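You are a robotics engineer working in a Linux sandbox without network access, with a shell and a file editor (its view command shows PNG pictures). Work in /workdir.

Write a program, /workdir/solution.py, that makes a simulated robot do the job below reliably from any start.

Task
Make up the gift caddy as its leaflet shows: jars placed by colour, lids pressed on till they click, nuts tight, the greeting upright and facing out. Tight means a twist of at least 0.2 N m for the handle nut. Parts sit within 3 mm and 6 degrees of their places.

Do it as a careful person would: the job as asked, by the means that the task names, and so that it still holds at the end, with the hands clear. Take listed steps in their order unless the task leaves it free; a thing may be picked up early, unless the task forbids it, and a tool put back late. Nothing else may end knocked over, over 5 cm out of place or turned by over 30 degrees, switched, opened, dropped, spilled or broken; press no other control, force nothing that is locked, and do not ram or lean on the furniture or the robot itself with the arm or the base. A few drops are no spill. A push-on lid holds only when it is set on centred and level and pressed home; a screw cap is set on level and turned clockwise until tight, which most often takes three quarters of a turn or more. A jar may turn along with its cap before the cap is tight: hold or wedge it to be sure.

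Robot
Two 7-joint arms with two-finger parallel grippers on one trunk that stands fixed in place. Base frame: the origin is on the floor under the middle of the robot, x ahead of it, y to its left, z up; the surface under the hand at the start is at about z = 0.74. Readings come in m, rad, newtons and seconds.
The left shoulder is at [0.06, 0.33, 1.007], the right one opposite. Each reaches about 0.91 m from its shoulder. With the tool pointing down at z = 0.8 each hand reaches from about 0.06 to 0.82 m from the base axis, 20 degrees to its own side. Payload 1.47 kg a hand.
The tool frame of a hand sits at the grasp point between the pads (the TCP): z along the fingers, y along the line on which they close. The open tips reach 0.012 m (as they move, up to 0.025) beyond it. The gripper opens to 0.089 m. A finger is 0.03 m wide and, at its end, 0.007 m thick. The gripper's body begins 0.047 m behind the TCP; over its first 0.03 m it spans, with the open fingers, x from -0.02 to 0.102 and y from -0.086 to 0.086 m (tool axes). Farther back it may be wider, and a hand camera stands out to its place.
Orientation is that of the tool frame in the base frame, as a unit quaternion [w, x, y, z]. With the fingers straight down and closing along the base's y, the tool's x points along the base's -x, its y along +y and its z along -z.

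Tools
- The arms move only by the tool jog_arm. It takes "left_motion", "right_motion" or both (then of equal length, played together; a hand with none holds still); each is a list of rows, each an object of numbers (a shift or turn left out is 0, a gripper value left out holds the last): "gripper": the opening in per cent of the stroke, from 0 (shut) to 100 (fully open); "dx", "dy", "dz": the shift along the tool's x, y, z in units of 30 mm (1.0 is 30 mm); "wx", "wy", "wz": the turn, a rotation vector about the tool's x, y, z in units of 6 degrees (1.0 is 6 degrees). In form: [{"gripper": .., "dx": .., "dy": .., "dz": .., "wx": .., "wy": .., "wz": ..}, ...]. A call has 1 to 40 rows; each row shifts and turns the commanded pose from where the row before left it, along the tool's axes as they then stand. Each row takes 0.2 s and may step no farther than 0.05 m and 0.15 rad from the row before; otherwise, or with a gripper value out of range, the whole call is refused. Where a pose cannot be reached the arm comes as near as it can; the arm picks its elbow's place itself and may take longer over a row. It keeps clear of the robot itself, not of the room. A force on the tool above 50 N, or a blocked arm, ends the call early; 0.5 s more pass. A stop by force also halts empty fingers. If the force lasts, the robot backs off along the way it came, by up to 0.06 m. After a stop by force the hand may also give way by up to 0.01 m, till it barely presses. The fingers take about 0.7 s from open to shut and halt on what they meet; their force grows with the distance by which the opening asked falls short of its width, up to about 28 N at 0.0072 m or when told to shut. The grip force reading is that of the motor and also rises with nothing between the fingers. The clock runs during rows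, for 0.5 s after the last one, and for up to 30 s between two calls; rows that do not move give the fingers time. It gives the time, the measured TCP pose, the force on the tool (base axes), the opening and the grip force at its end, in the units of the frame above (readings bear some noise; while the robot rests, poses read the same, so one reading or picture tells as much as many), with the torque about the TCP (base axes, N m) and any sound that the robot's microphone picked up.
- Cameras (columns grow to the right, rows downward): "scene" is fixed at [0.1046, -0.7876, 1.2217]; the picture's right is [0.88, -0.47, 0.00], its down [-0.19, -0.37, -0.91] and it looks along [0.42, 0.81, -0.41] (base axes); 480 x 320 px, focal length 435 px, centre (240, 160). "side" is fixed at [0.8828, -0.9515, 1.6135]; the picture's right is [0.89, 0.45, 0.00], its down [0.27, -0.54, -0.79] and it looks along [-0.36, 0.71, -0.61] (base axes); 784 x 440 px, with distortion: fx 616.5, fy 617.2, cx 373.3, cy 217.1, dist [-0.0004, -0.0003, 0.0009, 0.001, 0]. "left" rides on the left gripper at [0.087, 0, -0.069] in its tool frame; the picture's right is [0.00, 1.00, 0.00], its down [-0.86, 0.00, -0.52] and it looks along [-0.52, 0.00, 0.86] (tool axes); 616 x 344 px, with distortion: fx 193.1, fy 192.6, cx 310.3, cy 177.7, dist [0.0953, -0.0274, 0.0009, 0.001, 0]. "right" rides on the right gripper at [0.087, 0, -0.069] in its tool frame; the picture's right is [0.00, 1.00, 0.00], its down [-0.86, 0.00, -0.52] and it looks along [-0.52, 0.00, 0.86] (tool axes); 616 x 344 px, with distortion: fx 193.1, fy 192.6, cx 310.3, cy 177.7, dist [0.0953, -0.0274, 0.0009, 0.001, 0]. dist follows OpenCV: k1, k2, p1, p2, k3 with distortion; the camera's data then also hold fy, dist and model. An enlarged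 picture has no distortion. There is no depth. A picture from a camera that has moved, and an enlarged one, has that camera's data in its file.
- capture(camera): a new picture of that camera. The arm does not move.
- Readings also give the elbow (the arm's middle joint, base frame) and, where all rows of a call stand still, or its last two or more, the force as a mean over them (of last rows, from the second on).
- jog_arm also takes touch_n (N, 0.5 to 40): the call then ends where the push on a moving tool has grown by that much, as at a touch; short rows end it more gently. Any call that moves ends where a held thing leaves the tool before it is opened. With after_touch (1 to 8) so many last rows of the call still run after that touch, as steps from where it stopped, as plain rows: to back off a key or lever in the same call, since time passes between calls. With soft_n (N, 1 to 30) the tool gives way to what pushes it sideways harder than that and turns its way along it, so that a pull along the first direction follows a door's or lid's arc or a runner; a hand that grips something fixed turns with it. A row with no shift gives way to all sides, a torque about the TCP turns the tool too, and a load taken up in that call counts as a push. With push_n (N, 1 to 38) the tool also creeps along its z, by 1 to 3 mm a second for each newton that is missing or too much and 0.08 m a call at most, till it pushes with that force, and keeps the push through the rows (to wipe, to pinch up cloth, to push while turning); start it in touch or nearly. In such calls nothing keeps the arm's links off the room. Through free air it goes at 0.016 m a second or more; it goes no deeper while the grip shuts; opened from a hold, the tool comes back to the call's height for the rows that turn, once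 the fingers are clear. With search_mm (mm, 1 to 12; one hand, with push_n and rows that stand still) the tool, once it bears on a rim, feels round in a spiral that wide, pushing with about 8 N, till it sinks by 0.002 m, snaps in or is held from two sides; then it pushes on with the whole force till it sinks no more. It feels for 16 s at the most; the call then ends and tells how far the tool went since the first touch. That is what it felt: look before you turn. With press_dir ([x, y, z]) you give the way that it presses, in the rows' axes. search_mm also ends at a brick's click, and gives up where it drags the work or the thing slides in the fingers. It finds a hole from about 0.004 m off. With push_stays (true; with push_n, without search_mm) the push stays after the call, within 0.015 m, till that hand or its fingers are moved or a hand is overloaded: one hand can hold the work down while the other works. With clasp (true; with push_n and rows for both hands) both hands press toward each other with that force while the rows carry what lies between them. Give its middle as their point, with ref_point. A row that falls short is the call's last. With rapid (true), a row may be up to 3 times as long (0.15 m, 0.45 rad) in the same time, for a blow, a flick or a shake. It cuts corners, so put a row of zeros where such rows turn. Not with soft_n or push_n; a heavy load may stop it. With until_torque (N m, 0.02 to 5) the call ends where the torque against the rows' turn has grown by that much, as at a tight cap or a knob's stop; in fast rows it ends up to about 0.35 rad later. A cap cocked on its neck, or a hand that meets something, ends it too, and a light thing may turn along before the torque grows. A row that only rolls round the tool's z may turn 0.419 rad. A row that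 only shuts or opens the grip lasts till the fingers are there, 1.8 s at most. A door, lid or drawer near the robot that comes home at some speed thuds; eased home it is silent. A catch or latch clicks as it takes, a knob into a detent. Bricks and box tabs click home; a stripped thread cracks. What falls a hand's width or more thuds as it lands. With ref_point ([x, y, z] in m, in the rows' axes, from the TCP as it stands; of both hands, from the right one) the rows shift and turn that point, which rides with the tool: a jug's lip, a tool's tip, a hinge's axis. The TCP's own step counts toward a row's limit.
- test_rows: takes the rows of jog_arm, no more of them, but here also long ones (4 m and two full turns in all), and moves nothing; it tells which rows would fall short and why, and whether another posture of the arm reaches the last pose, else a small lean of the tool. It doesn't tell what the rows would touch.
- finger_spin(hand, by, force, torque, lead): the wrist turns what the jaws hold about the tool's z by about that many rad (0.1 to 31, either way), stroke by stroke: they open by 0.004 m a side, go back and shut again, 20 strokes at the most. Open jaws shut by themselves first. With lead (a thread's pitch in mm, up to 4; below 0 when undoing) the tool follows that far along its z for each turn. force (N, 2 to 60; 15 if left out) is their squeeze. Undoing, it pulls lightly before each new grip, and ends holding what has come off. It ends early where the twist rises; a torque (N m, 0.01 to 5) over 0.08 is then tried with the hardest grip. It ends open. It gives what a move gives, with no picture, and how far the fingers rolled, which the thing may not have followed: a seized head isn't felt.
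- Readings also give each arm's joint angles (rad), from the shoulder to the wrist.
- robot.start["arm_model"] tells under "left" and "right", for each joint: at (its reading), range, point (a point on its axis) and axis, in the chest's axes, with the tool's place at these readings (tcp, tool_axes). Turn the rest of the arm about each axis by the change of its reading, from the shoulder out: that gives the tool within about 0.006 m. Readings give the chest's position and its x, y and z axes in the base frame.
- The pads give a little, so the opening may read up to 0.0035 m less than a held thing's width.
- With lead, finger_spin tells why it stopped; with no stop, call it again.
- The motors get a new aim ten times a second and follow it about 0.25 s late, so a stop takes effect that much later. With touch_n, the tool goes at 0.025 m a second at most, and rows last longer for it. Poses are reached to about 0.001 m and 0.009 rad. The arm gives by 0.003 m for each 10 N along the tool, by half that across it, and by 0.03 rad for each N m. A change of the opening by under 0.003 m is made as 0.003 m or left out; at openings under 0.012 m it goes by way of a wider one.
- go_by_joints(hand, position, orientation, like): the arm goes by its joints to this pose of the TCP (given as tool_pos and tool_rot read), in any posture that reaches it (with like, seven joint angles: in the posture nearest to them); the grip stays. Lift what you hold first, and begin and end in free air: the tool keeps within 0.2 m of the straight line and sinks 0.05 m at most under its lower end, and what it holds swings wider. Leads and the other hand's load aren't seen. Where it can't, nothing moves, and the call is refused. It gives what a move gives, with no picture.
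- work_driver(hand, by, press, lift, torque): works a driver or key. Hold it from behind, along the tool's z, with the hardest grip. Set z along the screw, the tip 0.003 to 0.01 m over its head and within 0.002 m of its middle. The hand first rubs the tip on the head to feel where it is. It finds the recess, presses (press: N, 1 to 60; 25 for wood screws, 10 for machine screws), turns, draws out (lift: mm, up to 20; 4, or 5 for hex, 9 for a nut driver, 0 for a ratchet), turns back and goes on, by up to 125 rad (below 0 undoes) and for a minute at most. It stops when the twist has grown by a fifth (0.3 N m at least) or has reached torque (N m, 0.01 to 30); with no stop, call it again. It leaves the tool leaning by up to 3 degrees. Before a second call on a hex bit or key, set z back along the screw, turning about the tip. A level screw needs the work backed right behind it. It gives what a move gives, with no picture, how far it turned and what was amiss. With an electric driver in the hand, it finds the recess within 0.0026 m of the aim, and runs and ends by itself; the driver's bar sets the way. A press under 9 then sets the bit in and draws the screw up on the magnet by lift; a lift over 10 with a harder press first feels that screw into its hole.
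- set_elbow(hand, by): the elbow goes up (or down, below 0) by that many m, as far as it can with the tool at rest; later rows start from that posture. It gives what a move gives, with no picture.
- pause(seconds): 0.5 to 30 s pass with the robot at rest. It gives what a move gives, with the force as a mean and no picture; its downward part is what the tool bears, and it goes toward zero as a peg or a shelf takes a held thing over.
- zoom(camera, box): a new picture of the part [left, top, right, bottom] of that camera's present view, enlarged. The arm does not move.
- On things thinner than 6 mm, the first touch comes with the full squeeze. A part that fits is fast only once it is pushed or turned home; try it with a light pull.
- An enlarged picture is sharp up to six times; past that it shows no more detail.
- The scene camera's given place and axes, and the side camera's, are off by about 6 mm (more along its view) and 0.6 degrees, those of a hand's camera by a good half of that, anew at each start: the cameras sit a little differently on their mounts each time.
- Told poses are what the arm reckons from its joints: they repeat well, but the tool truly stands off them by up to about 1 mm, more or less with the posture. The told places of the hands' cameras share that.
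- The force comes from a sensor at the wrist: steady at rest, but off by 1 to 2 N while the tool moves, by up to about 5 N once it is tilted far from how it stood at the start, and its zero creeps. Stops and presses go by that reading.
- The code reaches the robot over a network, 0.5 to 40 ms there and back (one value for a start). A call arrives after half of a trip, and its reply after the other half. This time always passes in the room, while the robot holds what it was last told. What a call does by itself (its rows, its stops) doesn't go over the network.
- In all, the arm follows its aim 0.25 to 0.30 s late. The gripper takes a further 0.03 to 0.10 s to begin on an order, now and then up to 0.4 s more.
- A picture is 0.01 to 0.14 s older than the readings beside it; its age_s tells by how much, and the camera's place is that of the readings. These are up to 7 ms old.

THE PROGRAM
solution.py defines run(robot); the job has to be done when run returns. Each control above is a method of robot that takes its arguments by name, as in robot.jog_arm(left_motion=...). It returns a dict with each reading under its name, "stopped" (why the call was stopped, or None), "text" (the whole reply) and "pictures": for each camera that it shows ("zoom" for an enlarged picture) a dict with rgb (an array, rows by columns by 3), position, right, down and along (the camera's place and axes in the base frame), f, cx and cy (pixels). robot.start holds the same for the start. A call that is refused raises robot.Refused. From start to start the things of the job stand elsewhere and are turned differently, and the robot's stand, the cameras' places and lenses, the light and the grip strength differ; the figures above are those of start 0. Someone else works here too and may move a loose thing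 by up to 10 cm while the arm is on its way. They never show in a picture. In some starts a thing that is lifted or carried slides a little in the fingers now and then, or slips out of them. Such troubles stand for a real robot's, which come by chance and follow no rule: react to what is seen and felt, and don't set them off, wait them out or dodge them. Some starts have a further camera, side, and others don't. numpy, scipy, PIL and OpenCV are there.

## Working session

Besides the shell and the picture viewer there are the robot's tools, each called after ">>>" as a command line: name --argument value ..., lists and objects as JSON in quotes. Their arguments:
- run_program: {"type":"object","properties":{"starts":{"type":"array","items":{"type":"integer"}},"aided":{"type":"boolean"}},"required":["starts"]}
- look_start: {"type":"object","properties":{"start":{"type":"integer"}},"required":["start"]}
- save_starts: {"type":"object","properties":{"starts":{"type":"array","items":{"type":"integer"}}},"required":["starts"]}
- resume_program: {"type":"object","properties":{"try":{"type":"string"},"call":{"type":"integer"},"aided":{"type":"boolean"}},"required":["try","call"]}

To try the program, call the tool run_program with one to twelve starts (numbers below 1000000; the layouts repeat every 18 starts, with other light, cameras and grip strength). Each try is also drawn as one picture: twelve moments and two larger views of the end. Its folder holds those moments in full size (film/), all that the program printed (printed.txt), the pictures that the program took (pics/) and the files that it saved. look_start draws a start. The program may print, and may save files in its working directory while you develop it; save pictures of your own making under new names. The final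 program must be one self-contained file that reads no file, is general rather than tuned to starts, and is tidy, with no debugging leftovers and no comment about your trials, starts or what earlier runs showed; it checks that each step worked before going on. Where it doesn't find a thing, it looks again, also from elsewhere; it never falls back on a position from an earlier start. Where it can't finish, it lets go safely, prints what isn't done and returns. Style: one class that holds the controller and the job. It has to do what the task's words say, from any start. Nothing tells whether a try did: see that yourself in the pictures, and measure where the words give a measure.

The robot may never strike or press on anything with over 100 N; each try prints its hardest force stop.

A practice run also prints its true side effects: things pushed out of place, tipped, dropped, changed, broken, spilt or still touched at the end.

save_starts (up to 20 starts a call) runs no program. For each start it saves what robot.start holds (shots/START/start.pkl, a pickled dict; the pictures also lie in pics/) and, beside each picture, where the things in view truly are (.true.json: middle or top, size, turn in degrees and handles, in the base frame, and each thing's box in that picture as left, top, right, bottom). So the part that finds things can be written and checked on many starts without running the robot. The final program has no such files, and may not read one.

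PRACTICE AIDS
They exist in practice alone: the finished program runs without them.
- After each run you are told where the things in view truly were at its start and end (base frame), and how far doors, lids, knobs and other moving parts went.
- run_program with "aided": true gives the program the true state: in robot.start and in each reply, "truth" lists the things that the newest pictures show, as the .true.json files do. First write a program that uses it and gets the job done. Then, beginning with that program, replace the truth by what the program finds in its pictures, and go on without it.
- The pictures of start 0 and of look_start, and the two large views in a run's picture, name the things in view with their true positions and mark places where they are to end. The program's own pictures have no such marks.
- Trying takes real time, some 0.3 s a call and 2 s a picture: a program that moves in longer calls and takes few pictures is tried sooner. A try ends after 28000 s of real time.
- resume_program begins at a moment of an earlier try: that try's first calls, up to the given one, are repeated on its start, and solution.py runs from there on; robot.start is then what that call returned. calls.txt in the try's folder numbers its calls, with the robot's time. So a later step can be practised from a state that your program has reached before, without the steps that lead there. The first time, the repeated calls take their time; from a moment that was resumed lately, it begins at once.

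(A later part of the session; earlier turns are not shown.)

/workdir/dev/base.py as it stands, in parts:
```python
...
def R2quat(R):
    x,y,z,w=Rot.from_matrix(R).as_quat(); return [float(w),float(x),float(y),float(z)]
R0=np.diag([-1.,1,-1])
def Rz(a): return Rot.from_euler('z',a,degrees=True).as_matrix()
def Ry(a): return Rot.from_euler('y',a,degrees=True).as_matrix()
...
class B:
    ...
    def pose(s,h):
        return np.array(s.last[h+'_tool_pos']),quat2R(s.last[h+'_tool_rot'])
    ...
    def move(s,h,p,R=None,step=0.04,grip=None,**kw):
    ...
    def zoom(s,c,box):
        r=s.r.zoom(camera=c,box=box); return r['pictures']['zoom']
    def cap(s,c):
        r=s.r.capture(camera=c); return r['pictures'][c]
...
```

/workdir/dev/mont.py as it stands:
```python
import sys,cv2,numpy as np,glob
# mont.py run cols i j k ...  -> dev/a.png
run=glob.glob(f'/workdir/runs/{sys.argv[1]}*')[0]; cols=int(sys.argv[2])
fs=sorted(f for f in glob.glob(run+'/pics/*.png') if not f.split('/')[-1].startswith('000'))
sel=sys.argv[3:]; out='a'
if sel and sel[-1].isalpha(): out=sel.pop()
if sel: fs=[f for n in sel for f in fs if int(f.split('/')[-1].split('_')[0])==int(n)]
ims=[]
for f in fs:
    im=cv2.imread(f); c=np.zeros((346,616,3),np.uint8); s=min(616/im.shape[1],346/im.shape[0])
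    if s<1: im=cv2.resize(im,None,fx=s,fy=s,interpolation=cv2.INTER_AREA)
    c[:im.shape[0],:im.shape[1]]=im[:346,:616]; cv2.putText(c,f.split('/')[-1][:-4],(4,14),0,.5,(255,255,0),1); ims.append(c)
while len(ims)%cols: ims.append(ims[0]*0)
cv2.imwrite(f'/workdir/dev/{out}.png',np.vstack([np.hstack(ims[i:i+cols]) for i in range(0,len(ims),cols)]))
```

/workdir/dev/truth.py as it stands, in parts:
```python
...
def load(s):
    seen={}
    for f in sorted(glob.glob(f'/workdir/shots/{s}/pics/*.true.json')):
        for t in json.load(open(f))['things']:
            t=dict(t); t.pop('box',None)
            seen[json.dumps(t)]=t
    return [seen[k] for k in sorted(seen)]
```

View /workdir/dev/a.png

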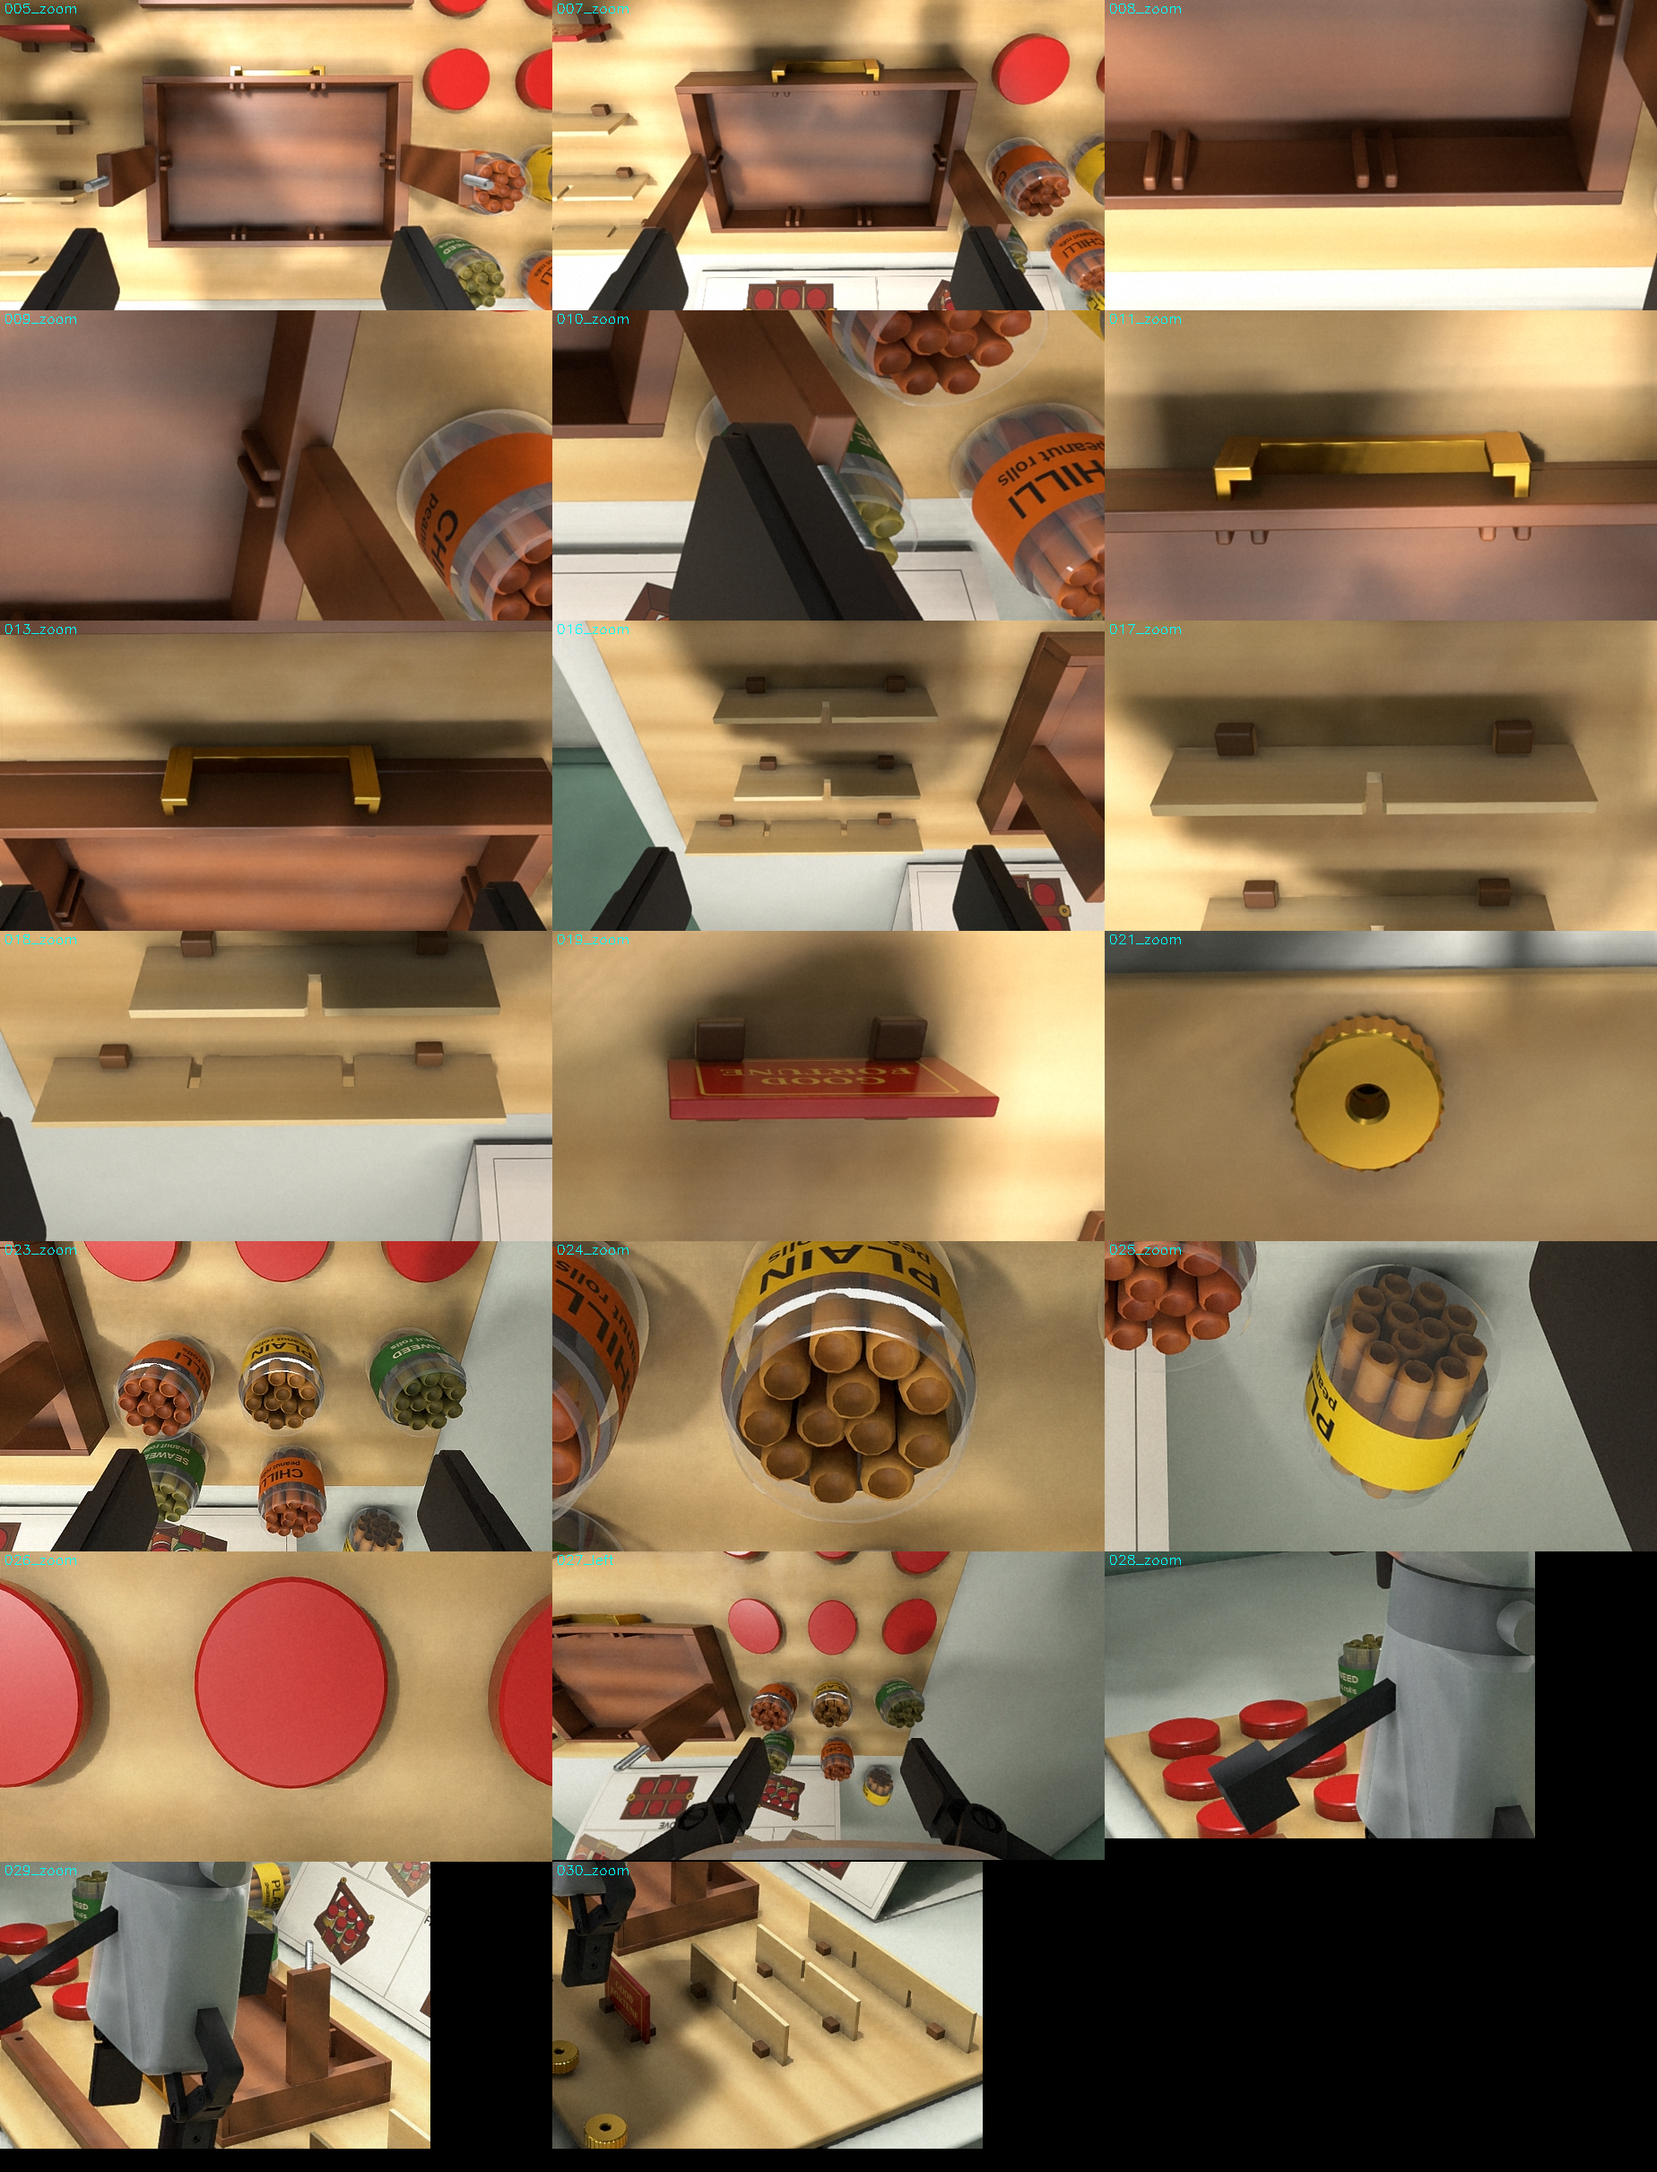

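```bash
cd /workdir; cat > dev/kin.py <<'E'
import numpy as np,pickle
from scipy.spatial.transform import Rotation as Rot
def zero_model(m):
    # turn the told model back to all-zero readings
    P=np.array(m['point']);A=np.array(m['axis']);A/=np.linalg.norm(A,axis=1)[:,None];t=np.array(m['tcp']);T=np.array(m['tool_axes']).T
    for i in range(7):
        R=Rot.from_rotvec(-m['at'][i]*A[i]).as_matrix()
        P[i+1:]=(P[i+1:]-P[i])@R.T+P[i];A[i+1:]=A[i+1:]@R.T;t=R@(t-P[i])+P[i];T=R@T
    return P,A,t,T
if __name__=='__main__':
    np.set_printoptions(precision=4,suppress=True,linewidth=150)
    for s in (0,1):
        d=pickle.load(open(f'/workdir/shots/{s}/start.pkl','rb'))
        print([round(d['pictures'][c]['f'],1) for c in ('left','right')],d['pictures']['left']['dist'],d['pictures']['left']['cx'],d['pictures']['right']['cx'])
        for h in ('left','right'):
            P,A,t,T=zero_model(d['arm_model'][h]); print(h); print(np.hstack([P,A])); print(t,T.ravel())
    for s in range(18):
        d=pickle.load(open(f'/workdir/shots/{s}/start.pkl','rb')); p=d['pictures']['left']; q=d['pictures']['right']
        R=Rot.from_quat(np.roll(d['left_tool_rot'],-1)).as_matrix()
        print(s,p['f'],q['f'],p['cx'],p['cy'],p['rgb'].shape,R.T@(p['position']-d['left_tool_pos']),R.T@p['along'],d['left_opening'])
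E
python3 dev/kin.py
```

```text
[193.1, 193.1] [ 0.0953 -0.0274  0.0009  0.001   0.    ] 310.3 310.3
left
[[ 0.06    0.33    0.      0.      0.     -1.    ]
 [ 0.06    0.33    0.     -0.      1.      0.    ]
 [ 0.06    0.33    0.293   0.      0.     -1.    ]
 [ 0.1125  0.33    0.2931 -0.0001  1.      0.    ]
 [ 0.035   0.3299  0.6356 -0.0001 -0.     -1.    ]
 [ 0.035   0.3299  0.6356 -0.0001  1.      0.    ]
 [-0.041   0.3299  0.7327  0.      0.0001 -1.    ]]
[-0.041   0.3298  0.8825] [-1.      0.0001 -0.     -0.0001 -1.     -0.0001 -0.     -0.0001  1.    ]
right
[[ 0.06   -0.33    0.      0.      0.      1.    ]
 [ 0.06   -0.33    0.     -0.      1.      0.    ]
 [ 0.0599 -0.33    0.293  -0.0001 -0.      1.    ]
 [ 0.1125 -0.33    0.2931 -0.      1.     -0.    ]
 [ 0.035  -0.33    0.6356 -0.0001  0.      1.    ]
 [ 0.035  -0.33    0.6356 -0.      1.     -0.    ]
 [-0.041  -0.33    0.7325 -0.0002  0.      1.    ]]
[-0.041  -0.33    0.8823] [-1.      0.0001 -0.0002 -0.0001 -1.      0.     -0.0002  0.      1.    ]
[193.1, 193.1] [ 0.0953 -0.0274  0.0009  0.001   0.    ] 310.3 310.3
left
[[ 0.06    0.33    0.      0.      0.     -1.    ]
 [ 0.06    0.33    0.      0.      1.      0.    ]
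 [ 0.06    0.33    0.293   0.      0.     -1.    ]
 [ 0.1125  0.3301  0.293  -0.      1.     -0.    ]
 [ 0.035   0.33    0.6355  0.0001 -0.0001 -1.    ]
 [ 0.035   0.33    0.6355  0.      1.     -0.0001]
 [-0.041   0.33    0.7325  0.     -0.0001 -1.    ]]
[-0.041   0.33    0.8823] [-1.      0.     -0.     -0.     -1.      0.0001 -0.      0.0001  1.    ]
right
[[ 0.06   -0.33    0.      0.      0.      1.    ]
 [ 0.06   -0.33    0.      0.0001  1.      0.    ]
 [ 0.06   -0.33    0.293  -0.0001 -0.      1.    ]
 [ 0.1125 -0.33    0.293   0.      1.      0.    ]
 [ 0.035  -0.33    0.6354  0.     -0.0001  1.    ]
 [ 0.035  -0.33    0.6354  0.0001  1.      0.    ]
 [-0.041  -0.3301  0.7323  0.      0.      1.    ]]
[-0.041  -0.3301  0.8821] [-1.     -0.0001  0.      0.0001 -1.      0.      0.      0.      1.    ]
0 193.1 193.1 310.3 177.7 (344, 616, 3) [ 0.0878 -0.0002 -0.0687] [-0.5179 -0.0009  0.8554] 0.0888
1 193.1 193.1 310.3 177.7 (344, 616, 3) [ 0.0875  0.0004 -0.0687] [-0.5174 -0.0002  0.8558] 0.0887
2 193.1 193.1 310.3 177.7 (344, 616, 3) [ 0.0866  0.0005 -0.0687] [-0.5175  0.0011  0.8557] 0.0887
3 193.1 193.1 310.3 177.7 (344, 616, 3) [ 0.0862 -0.0008 -0.0686] [-0.5175  0.0002  0.8557] 0.0888
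4 193.1 193.1 310.3 177.7 (344, 616, 3) [ 0.0861 -0.0004 -0.0686] [-0.5171 -0.0014  0.8559] 0.0888
5 193.1 193.1 310.3 177.7 (344, 616, 3) [ 0.0855 -0.0007 -0.0686] [-0.5183  0.0005  0.8551] 0.0888
6 193.1 193.1 310.3 177.7 (344, 616, 3) [ 0.0855 -0.0002 -0.0685] [-0.5166 -0.0007  0.8562] 0.0887
7 193.1 193.1 310.3 177.7 (344, 616, 3) [ 0.0871  0.0005 -0.0687] [-0.5173 -0.0008  0.8558] 0.0888
8 193.1 193.1 310.3 177.7 (344, 616, 3) [ 0.0872 -0.0009 -0.0686] [-0.5181 -0.0008  0.8553] 0.0888
9 193.1 193.1 310.3 177.7 (344, 616, 3) [ 0.0879  0.0009 -0.0687] [-0.5175  0.0002  0.8557] 0.0888
10 193.1 193.1 310.3 177.7 (344, 616, 3) [ 0.0872 -0.0012 -0.069 ] [-0.5162  0.0002  0.8565] 0.0889
11 193.1 193.1 310.3 177.7 (344, 616, 3) [ 0.0876 -0.0007 -0.0684] [-0.5173 -0.0005  0.8559] 0.0887
12 193.1 193.1 310.3 177.7 (344, 616, 3) [ 0.087   0.0013 -0.0686] [-0.5166  0.0013  0.8562] 0.0888
13 193.1 193.1 310.3 177.7 (344, 616, 3) [ 0.0857  0.0003 -0.0688] [-0.5164  0.0012  0.8563] 0.0888
14 193.1 193.1 310.3 177.7 (344, 616, 3) [ 0.0864  0.0012 -0.0688] [-0.5165  0.001   0.8562] 0.089
15 193.1 193.1 310.3 177.7 (344, 616, 3) [ 0.0871 -0.0007 -0.0689] [-0.5159 -0.0002  0.8567] 0.0888
16 193.1 193.1 310.3 177.7 (344, 616, 3) [ 0.0877  0.0005 -0.0684] [-0.5192 -0.0015  0.8547] 0.0887
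17 193.1 193.1 310.3 177.7 (344, 616, 3) [ 0.0865  0.0008 -0.0686] [-0.5166  0.0005  0.8562] 0.0889
```

```bash
cd /workdir; cat >> dev/base.py <<'E'
class Arm:
    def __init__(s,m,chest):
        P=np.array(m['point'])+chest;A=np.array(m['axis']);A/=np.linalg.norm(A,axis=1)[:,None];t=np.array(m['tcp'])+chest;T=np.array(m['tool_axes']).T
        for i in range(7):
            R=Rot.from_rotvec(-m['at'][i]*A[i]).as_matrix()
            P[i+1:]=(P[i+1:]-P[i])@R.T+P[i];A[i+1:]=A[i+1:]@R.T;t=R@(t-P[i])+P[i];T=R@T
        s.P,s.A,s.t,s.T=P,A,t,Rot.from_matrix(T).as_matrix(); s.lim=np.array(m['range'])
    def fk(s,q):
        R=np.eye(3);t=np.zeros(3);P=[];A=[]
        for i in range(7):
            P.append(R@s.P[i]+t);A.append(R@s.A[i])
            Q=cv2.Rodrigues(s.A[i]*q[i])[0]
            t=t+R@(s.P[i]-Q@s.P[i]);R=R@Q
        return R@s.t+t,R@s.T,np.array(P),np.array(A)
    def ik(s,p,R):
        w=p-.247*R[:,2]-s.P[0]; sg=s.A[0][2]
        q=np.array([sg*np.arctan2(w[1],w[0]),0.2,0,1.6,0,1.3,0.])
        Q=s.fk(q)[1]; q[6]=sg*np.arctan2((Q.T@R)[1,0],(Q.T@R)[0,0])
        for it in range(60):
            t,Q,P,A=s.fk(q); e=np.r_[p-t,.3*cv2.Rodrigues(R@Q.T)[0].ravel()]
            if np.linalg.norm(e)<1e-4: break
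            J=np.vstack([np.cross(A,t-P).T,.3*A.T]); J[:,2]=0
            d=J.T@np.linalg.solve(J@J.T+1e-4*np.eye(6),e); q=q+d*min(1,.4/abs(d).max())
        else: return None
        q[6]=(q[6]+np.pi)%(2*np.pi)-np.pi
        return q
def go(s,h,p,R):
    if not hasattr(s,'arms'): s.arms={k:Arm(s.r.start['arm_model'][k],np.array(s.r.start['chest position'])) for k in ('left','right')}
    p=np.array(p,float); q=s.arms[h].ik(p,R)
    s.last=s.r.go_by_joints(hand=h,position=[float(v) for v in p],orientation=R2quat(R),like=[float(v) for v in np.clip(q,-3.04,3.04)])
    t,Q=s.pose(h)
    print('go',h,p,np.round(q,2),s.last[h+'_joint angles'],np.round((t-p)*1000,1),np.round(np.degrees(Rot.from_matrix(R.T@Q).as_rotvec()),2),s.last['stopped'],s.last['clock'])
B.go=go
E
cat dev/base.py > solution.py; cat >> solution.py <<'E'
import time,json
def run(robot):
    b=B(robot)
    b.go('left',[0.42,0.27,1.02],Rz(-90)@Ry(-59)@R0)
    log=[]
    def shot():
        t=time.time()
        r=robot.zoom(camera='left',box=[170,60,450,230]); p=r['pictures']['zoom']
        t0,R=b.pose('left')
        print(time.time()-t,[k for k in r if k!='text'][:4],np.round(R.T@(p['position']-t0),4),np.round(R.T@p['along'],4),np.round(R.T@p['right'],4))
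        t0,R=b.pose('right'); log.append([t0.tolist(),R.tolist(),b.last['right_opening']])
    b.go('right',[0.42,-0.05,.90],Rz(90)@R0)
    for g in (100,60,30,0):
        b.move('right',[0.42,-0.05,.90],Rz(90)@R0,grip=g); b.last=robot.pause(seconds=1); shot(); b.zoom('right',[160,130,460,330])
    b.go('right',[0.42,-0.05,.90],Rz(179)@R0); shot()
    b.go('right',[0.42,-0.05,.90],Rz(-90)@R0); shot()
    b.move('right',[0.42,-0.05,.90],Rz(-90)@R0,grip=100);b.last=robot.pause(seconds=1); shot()
    b.go('right',[0.42,-0.05,.90],Rz(179)@R0); shot()
    json.dump(log,open('log.json','w'))
    b.go('right',[0.45,-0.05,1.05],Rz(-90)@Ry(60)@R0); b.cap('right')
    b.go('right',[0.45,-0.0,1.05],Rz(120)@Ry(-60)@R0); b.cap('right')
    b.go('right',[0.55,-0.1,1.05],Rz(20)@Ry(-70)@R0); b.cap('right')
    b.go('right',[0.40,-0.1,1.05],Rz(-120)@Ry(-60)@R0); b.cap('right')
E
```

```text
(no output)
```

>>> run_program --starts '[0]'

```text
start 0: the program ran to its end; ended at 48 s after 35 calls; force stops 0; side effects: none; picture: runs/005_start0/film.png
truly, at the start (base frame, m): gift caddy middle [0.52, 0.02, 0.825], turned -90.0 degrees; long divider middle [0.62, -0.24, 0.77], turned -90.0 degrees; short divider middle [0.555, -0.22, 0.77], turned -90.0 degrees; short divider middle [0.49, -0.22, 0.77], turned -90.0 degrees; plain roll jar middle [0.538, 0.269, 0.782], turned -90.0 degrees; plain roll jar middle [0.733, 0.359, 0.765], turned -95.0 degrees; seaweed roll jar middle [0.623, 0.183, 0.782], turned -90.0 degrees; seaweed roll jar middle [0.538, 0.355, 0.782], turned -90.0 degrees; chilli roll jar middle [0.542, 0.195, 0.782], turned 23.0 degrees; chilli roll jar middle [0.64, 0.278, 0.782], turned -62.0 degrees; carrying bar middle [0.375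, 0.02, 0.758], turned -90.0 degrees; greeting plaque middle [0.415, -0.18, 0.774], turned -90.0 degrees; handle nut middle [0.345, -0.208, 0.759], turned 56.0 degrees; handle nut middle [0.338, -0.298, 0.759], turned -81.0 degrees; jar lid middle [0.368, 0.269, 0.759], turned -90.0 degrees; jar lid middle [0.453, 0.355, 0.759], turned -90.0 degrees
truly, at the end (base frame, m): gift caddy middle [0.52, 0.02, 0.825], turned -90.0 degrees; long divider middle [0.62, -0.24, 0.77], turned -90.0 degrees; short divider middle [0.555, -0.22, 0.77], turned -90.0 degrees; short divider middle [0.49, -0.22, 0.77], turned -90.0 degrees; plain roll jar middle [0.538, 0.269, 0.782], turned -90.0 degrees; plain roll jar middle [0.733, 0.359, 0.765], turned -95.0 degrees; seaweed roll jar middle [0.623, 0.183, 0.782], turned -90.0 degrees; seaweed roll jar middle [0.538, 0.355, 0.782], turned -90.0 degrees; chilli roll jar middle [0.542, 0.195, 0.782], turned 23.0 degrees; chilli roll jar middle [0.64, 0.278, 0.782], turned -62.0 degrees; carrying bar middle [0.375, 0.02, 0.758], turned -90.0 degrees; greeting plaque middle [0.415, -0.18, 0.774], turned -90.0 degrees; handle nut middle [0.345, -0.208, 0.759], turned 56.0 degrees; handle nut middle [0.338, -0.298, 0.759], turned -81.0 degrees; jar lid middle [0.368, 0.269, 0.759], turned -90.0 degrees; jar lid middle [0.453, 0.355, 0.759], turned -90.0 degrees
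 [-0.1  0.  -0.3] rot [-0.08  0.08 -0.16] None 17.1 [0.2, 0.0, -0.1] []
0.4256629943847656 ['stopped', '2.08 times; it has an f, cx and cy of its own', 'pictures'] [ 0.0871 -0.0009 -0.0684] [-0.5177 -0.0011  0.8556] [-1.5e-03  1.0e+00  4.0e-04]
move right [ 0.42 -0.05  0.9 ] err [-0.1  0.  -0.3] rot [-0.08  0.08 -0.16] None 19.9 [0.1, 0.0, -0.1] []
0.47945737838745117 ['stopped', '2.08 times; it has an f, cx and cy of its own', 'pictures'] [ 0.087  -0.0009 -0.0683] [-0.5177 -0.001   0.8556] [-1.5e-03  1.0e+00  3.0e-04]
go right [ 0.42 -0.05  0.9 ] [0.66 0.04 0.   2.2  0.   0.9  0.68] [0.421, 0.04, 0.241, 2.199, -0.014, 0.906, 0.686] [ 0.4  0.  -0.2] [-0.11  0.   -0.08] None 23.9
0.4216132164001465 ['stopped', '2.08 times; it has an f, cx and cy of its own', 'pictures'] [ 0.0871 -0.001  -0.0684] [-0.5177 -0.001   0.8556] [-1.5e-03  1.0e+00  3.0e-04]
go right [ 0.42 -0.05  0.9 ] [ 0.66  0.04  0.    2.2   0.    0.9  -0.91] [0.384, 0.038, 0.279, 2.203, -0.016, 0.904, -0.897] [-0.3 -0.4 -0.2] [ 0.   -0.16  0.  ] None 26.5
0.44851183891296387 ['stopped', '2.08 times; it has an f, cx and cy of its own', 'pictures'] [ 0.087  -0.0009 -0.0683] [-0.5177 -0.0011  0.8556] [-1.5e-03  1.0e+00  3.0e-04]
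move right [ 0.42 -0.05  0.9 ] err [ 0.   0.6 -0.4] rot [-0.24  0.24  0.  ] None 27.8 [0.1, 0.1, -0.2] []
0.4353039264678955 ['stopped', '2.08 times; it has an f, cx and cy of its own', 'pictures'] [ 0.0871 -0.0009 -0.0684] [-0.5177 -0.0011  0.8556] [-1.5e-03  1.0e+00  4.0e-04]
go right [ 0.42 -0.05  0.9 ] [0.66 0.04 0.   2.2  0.   0.9  0.68] [0.408, 0.04, 0.255, 2.197, -0.012, 0.906, 0.689] [ 0.3  0.4 -0.1] [-0.   -0.11  0.15] None 31.9
0.48625874519348145 ['stopped', '2.08 times; it has an f, cx and cy of its own', 'pictures'] [ 0.087  -0.001  -0.0683] [-0.5177 -0.001   0.8556] [-1.4e-03  1.0e+00  4.0e-04]
go right [ 0.45 -0.05  1.05] [ 0.25 -0.19  0.    2.3   1.2   1.12 -1.95] [0.3, -0.197, -0.051, 2.3, 1.197, 1.112, -1.946] [-0.1 -0.9 -0.1] [-0.16  0.09  0.28] None 35.6
go right [ 0.45 -0.    1.05] [0.29 0.19 0.   1.83 1.   1.53 1.07] [0.304, 0.188, -0.017, 1.834, 1.007, 1.538, 1.061] [ 0.3 -0.5 -0.3] [ 0.04 -0.08 -0.14] None 39.7
go right [ 0.55 -0.1   1.05] [ 0.57 -0.07  0.    2.61  0.36 -0.64  2.93] [0.511, -0.075, 0.063, 2.611, 0.354, -0.635, 2.934] [-0.4  0.5  0.8] [-0.1   0.1  -0.03] None 43.2
go right [ 0.4  -0.1   1.05] [ 0.78  0.64  0.    1.08 -0.35  2.42 -0.4 ] [0.752, 0.642, 0.047, 1.082, -0.363, 2.421, -0.387] [ 0.1 -0.1 -0.1] [ 0.04  0.08 -0.13] None 47.8
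```

```bash
cd /workdir; head -12 runs/005_start0/printed.txt | cut -c1-250; ls runs/005_start0; python3 dev/mont.py 005 4
```

```text
go left [0.42 0.27 1.02] [-0.4  -0.19  0.    2.33  0.91  1.58  0.89] [-0.36, -0.194, -0.038, 2.327, 0.906, 1.574, 0.897] [0.2 0.2 0.3] [-0.03 -0.04  0.11] None 4.5
go right [ 0.42 -0.05  0.9 ] [0.66 0.04 0.   2.2  0.   0.9  2.23] [0.457, 0.038, 0.206, 2.199, -0.01, 0.908, 2.238] [0.  0.1 0.1] [-0.08  0.08 -0.16] None 10.6
move right [ 0.42 -0.05  0.9 ] err [0.  0.2 0.2] rot [-0.08  0.08 -0.16] None 11.4 [0.1, 0.0, 0.0] []
0.503342866897583 ['stopped', '2.08 times; it has an f, cx and cy of its own', 'pictures'] [ 0.0871 -0.0009 -0.0684] [-0.5177 -0.0011  0.8556] [-1.5e-03  1.0e+00  4.0e-04]
move right [ 0.42 -0.05  0.9 ] err [-0.2 -0.3  0.7] rot [ 0.08 -0.24  0.32] None 14.2 [0.1, 0.1, -0.1] []
0.533947229385376 ['stopped', '2.08 times; it has an f, cx and cy of its own', 'pictures'] [ 0.087  -0.0009 -0.0683] [-0.5177 -0.001   0.8556] [-1.5e-03  1.0e+00  3.0e-04]
move right [ 0.42 -0.05  0.9 ] err [-0.1  0.  -0.3] rot [-0.08  0.08 -0.16] None 17.1 [0.2, 0.0, -0.1] []
0.4256629943847656 ['stopped', '2.08 times; it has an f, cx and cy of its own', 'pictures'] [ 0.0871 -0.0009 -0.0684] [-0.5177 -0.0011  0.8556] [-1.5e-03  1.0e+00  4.0e-04]
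move right [ 0.42 -0.05  0.9 ] err [-0.1  0.  -0.3] rot [-0.08  0.08 -0.16] None 19.9 [0.1, 0.0, -0.1] []
0.47945737838745117 ['stopped', '2.08 times; it has an f, cx and cy of its own', 'pictures'] [ 0.087  -0.0009 -0.0683] [-0.5177 -0.001   0.8556] [-1.5e-03  1.0e+00  3.0e-04]
go right [ 0.42 -0.05  0.9 ] [0.66 0.04 0.   2.2  0.   0.9  0.68] [0.421, 0.04, 0.241, 2.199, -0.014, 0.906, 0.686] [ 0.4  0.  -0.2] [-0.11  0.   -0.08] None 23.9
0.4216132164001465 ['stopped', '2.08 times; it has an f, cx and cy of its own', 'pictures'] [ 0.0871 -0.001  -0.0684] [-0.5177 -0.001   0.8556] [-1.5e-03  1.0e+00  3.0e-04]
calls.txt
film
film.png
log.json
pics
printed.txt
solution.py
```

View /workdir/dev/a.png

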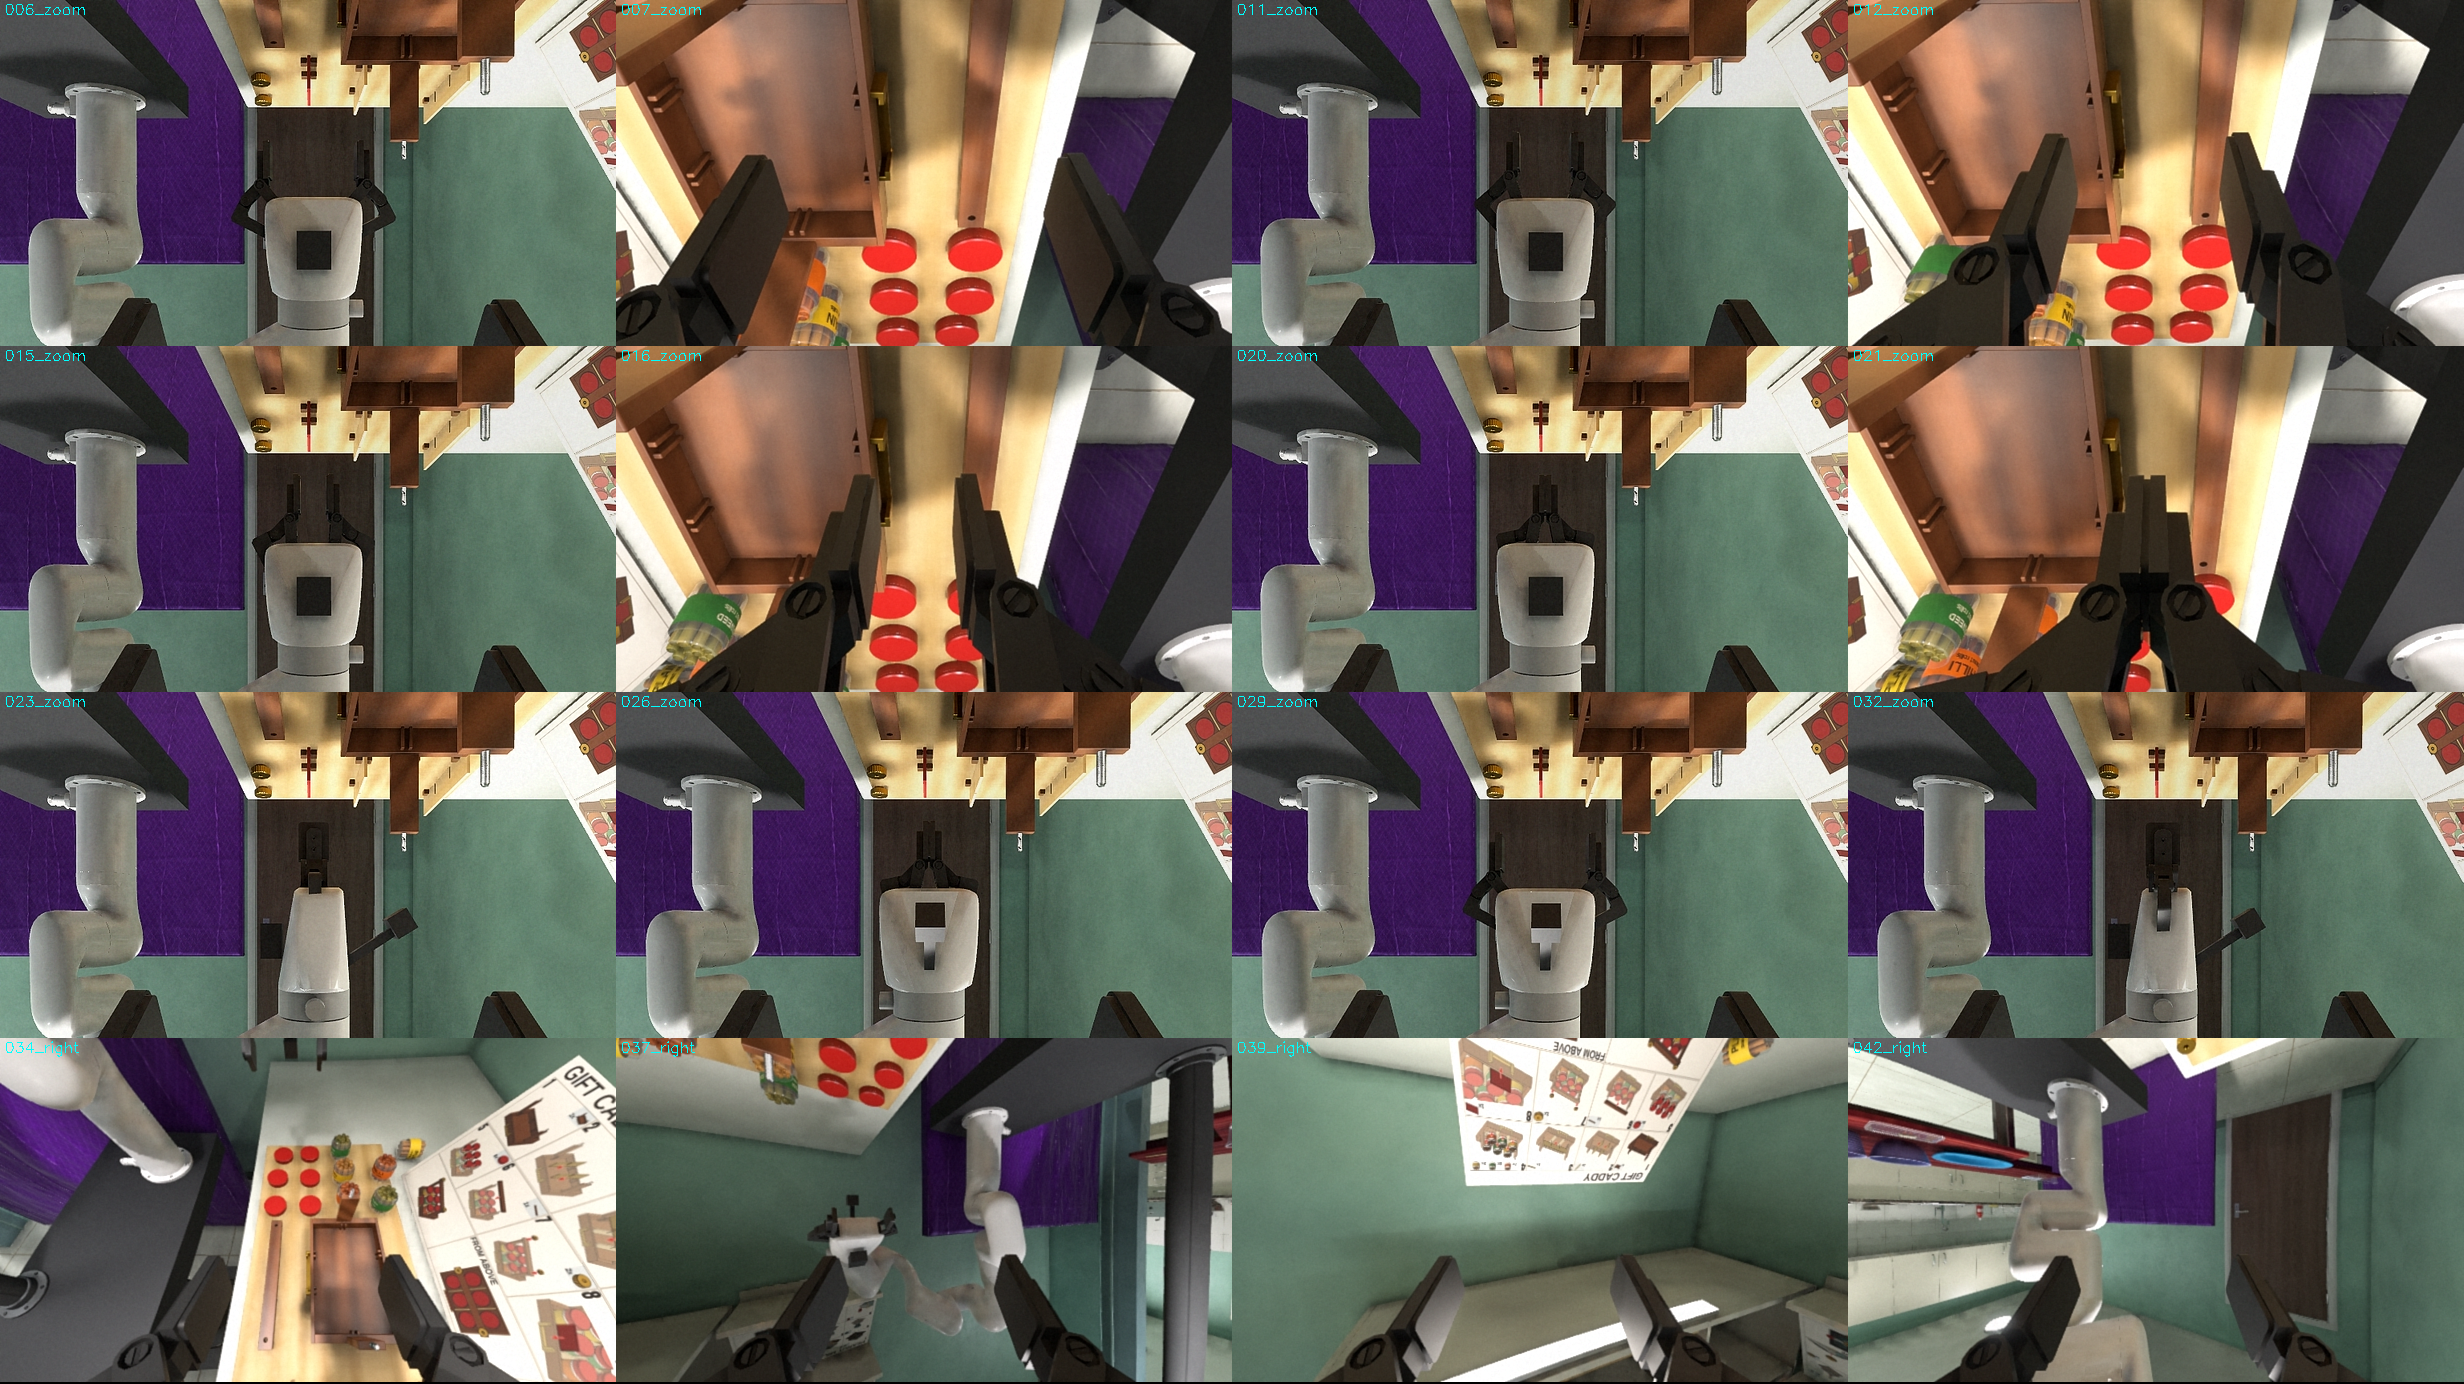

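```bash
cd /workdir; cat > dev/pic.py <<'E'
import json,glob,cv2,numpy as np
def load(run,n):
    f=glob.glob(f'/workdir/runs/{run}*/pics/{n:03d}_*.png')[0]
    d=json.load(open(f[:-4]+'.json')); d={k:(np.array(v) if isinstance(v,list) else v) for k,v in d.items()}
    d['rgb']=cv2.imread(f)[:,:,::-1].copy(); return d
def proj(d,X):
    X=np.asarray(X,float)-d['position']; z=X@d['along']; x=X@d['right']/z; y=X@d['down']/z
    if 'dist' in d:
        k1,k2,p1,p2,k3=d['dist']; r=x*x+y*y; k=1+k1*r+k2*r*r
        x,y=x*k+2*p1*x*y+p2*(r+2*x*x),y*k+p1*(r+2*y*y)+2*p2*x*y
    return np.stack([d['cx']+d['f']*x,d['cy']+d.get('fy',d['f'])*y],-1)
def ray(d,uv):
    u,v=uv; 
    if 'dist' in d:
        K=np.array([[d['f'],0,d['cx']],[0,d['fy'],d['cy']],[0,0,1]]); x,y=cv2.undistortPoints(np.array([[[u,v]]],float),K,d['dist'])[0,0]
    else: x,y=(u-d['cx'])/d['f'],(v-d['cy'])/d['f']
    r=d['along']+x*d['right']+y*d['down']; return r/np.linalg.norm(r)
def rect(d,O,a,b,ra,rb,s=3,gamma=1,grid=10):
    A,Bb=np.meshgrid(np.arange(ra[0]*s,ra[1]*s)/s,np.arange(rb[0]*s,rb[1]*s)/s)
    uv=proj(d,np.array(O)+(A[...,None]*np.array(a)+Bb[...,None]*np.array(b))/1000).astype(np.float32)
    im=cv2.remap(d['rgb'][:,:,::-1].copy(),uv[...,0],uv[...,1],cv2.INTER_CUBIC)
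    im=(255*(im/255.)**gamma).astype(np.uint8); o=im.copy()
    for x in range(ra[0],ra[1],grid):
        cv2.line(o,((x-ra[0])*s,0),((x-ra[0])*s,9999),(0,255,255),1)
    for y in range(rb[0],rb[1],grid):
        cv2.line(o,(0,(y-rb[0])*s),(9999,(y-rb[0])*s),(0,255,255),1)
    im=cv2.addWeighted(im,.75,o,.25,0)
    for x in range(ra[0],ra[1],2*grid): cv2.putText(im,str(x),((x-ra[0])*s,12),0,.38,(255,255,255),1)
    for y in range(rb[0],rb[1],2*grid): cv2.putText(im,str(y),(0,(y-rb[0])*s),0,.38,(255,255,255),1)
    return im
E
cd dev; python3 -c "
from pic import *
L=json.load(open('../runs/005_start0/log.json'))
o=[]
for n,l in zip((6,11,15,20,23,26,29,32),L):
    p,R=np.array(l[0]),np.array(l[1])
    if n in (26,29): continue
    o.append(rect(load('005',n),p,R[:,0] if n in(23,32) else R[:,1],R[:,2],(-100,120),(-160,40),3,.5)); print(l[2])
cv2.imwrite('a.png',np.vstack([np.hstack(o[:3]),np.hstack(o[3:])]))
"
```

```text
0.0888
0.0528
0.0268
0.0
0.0
0.0888
```

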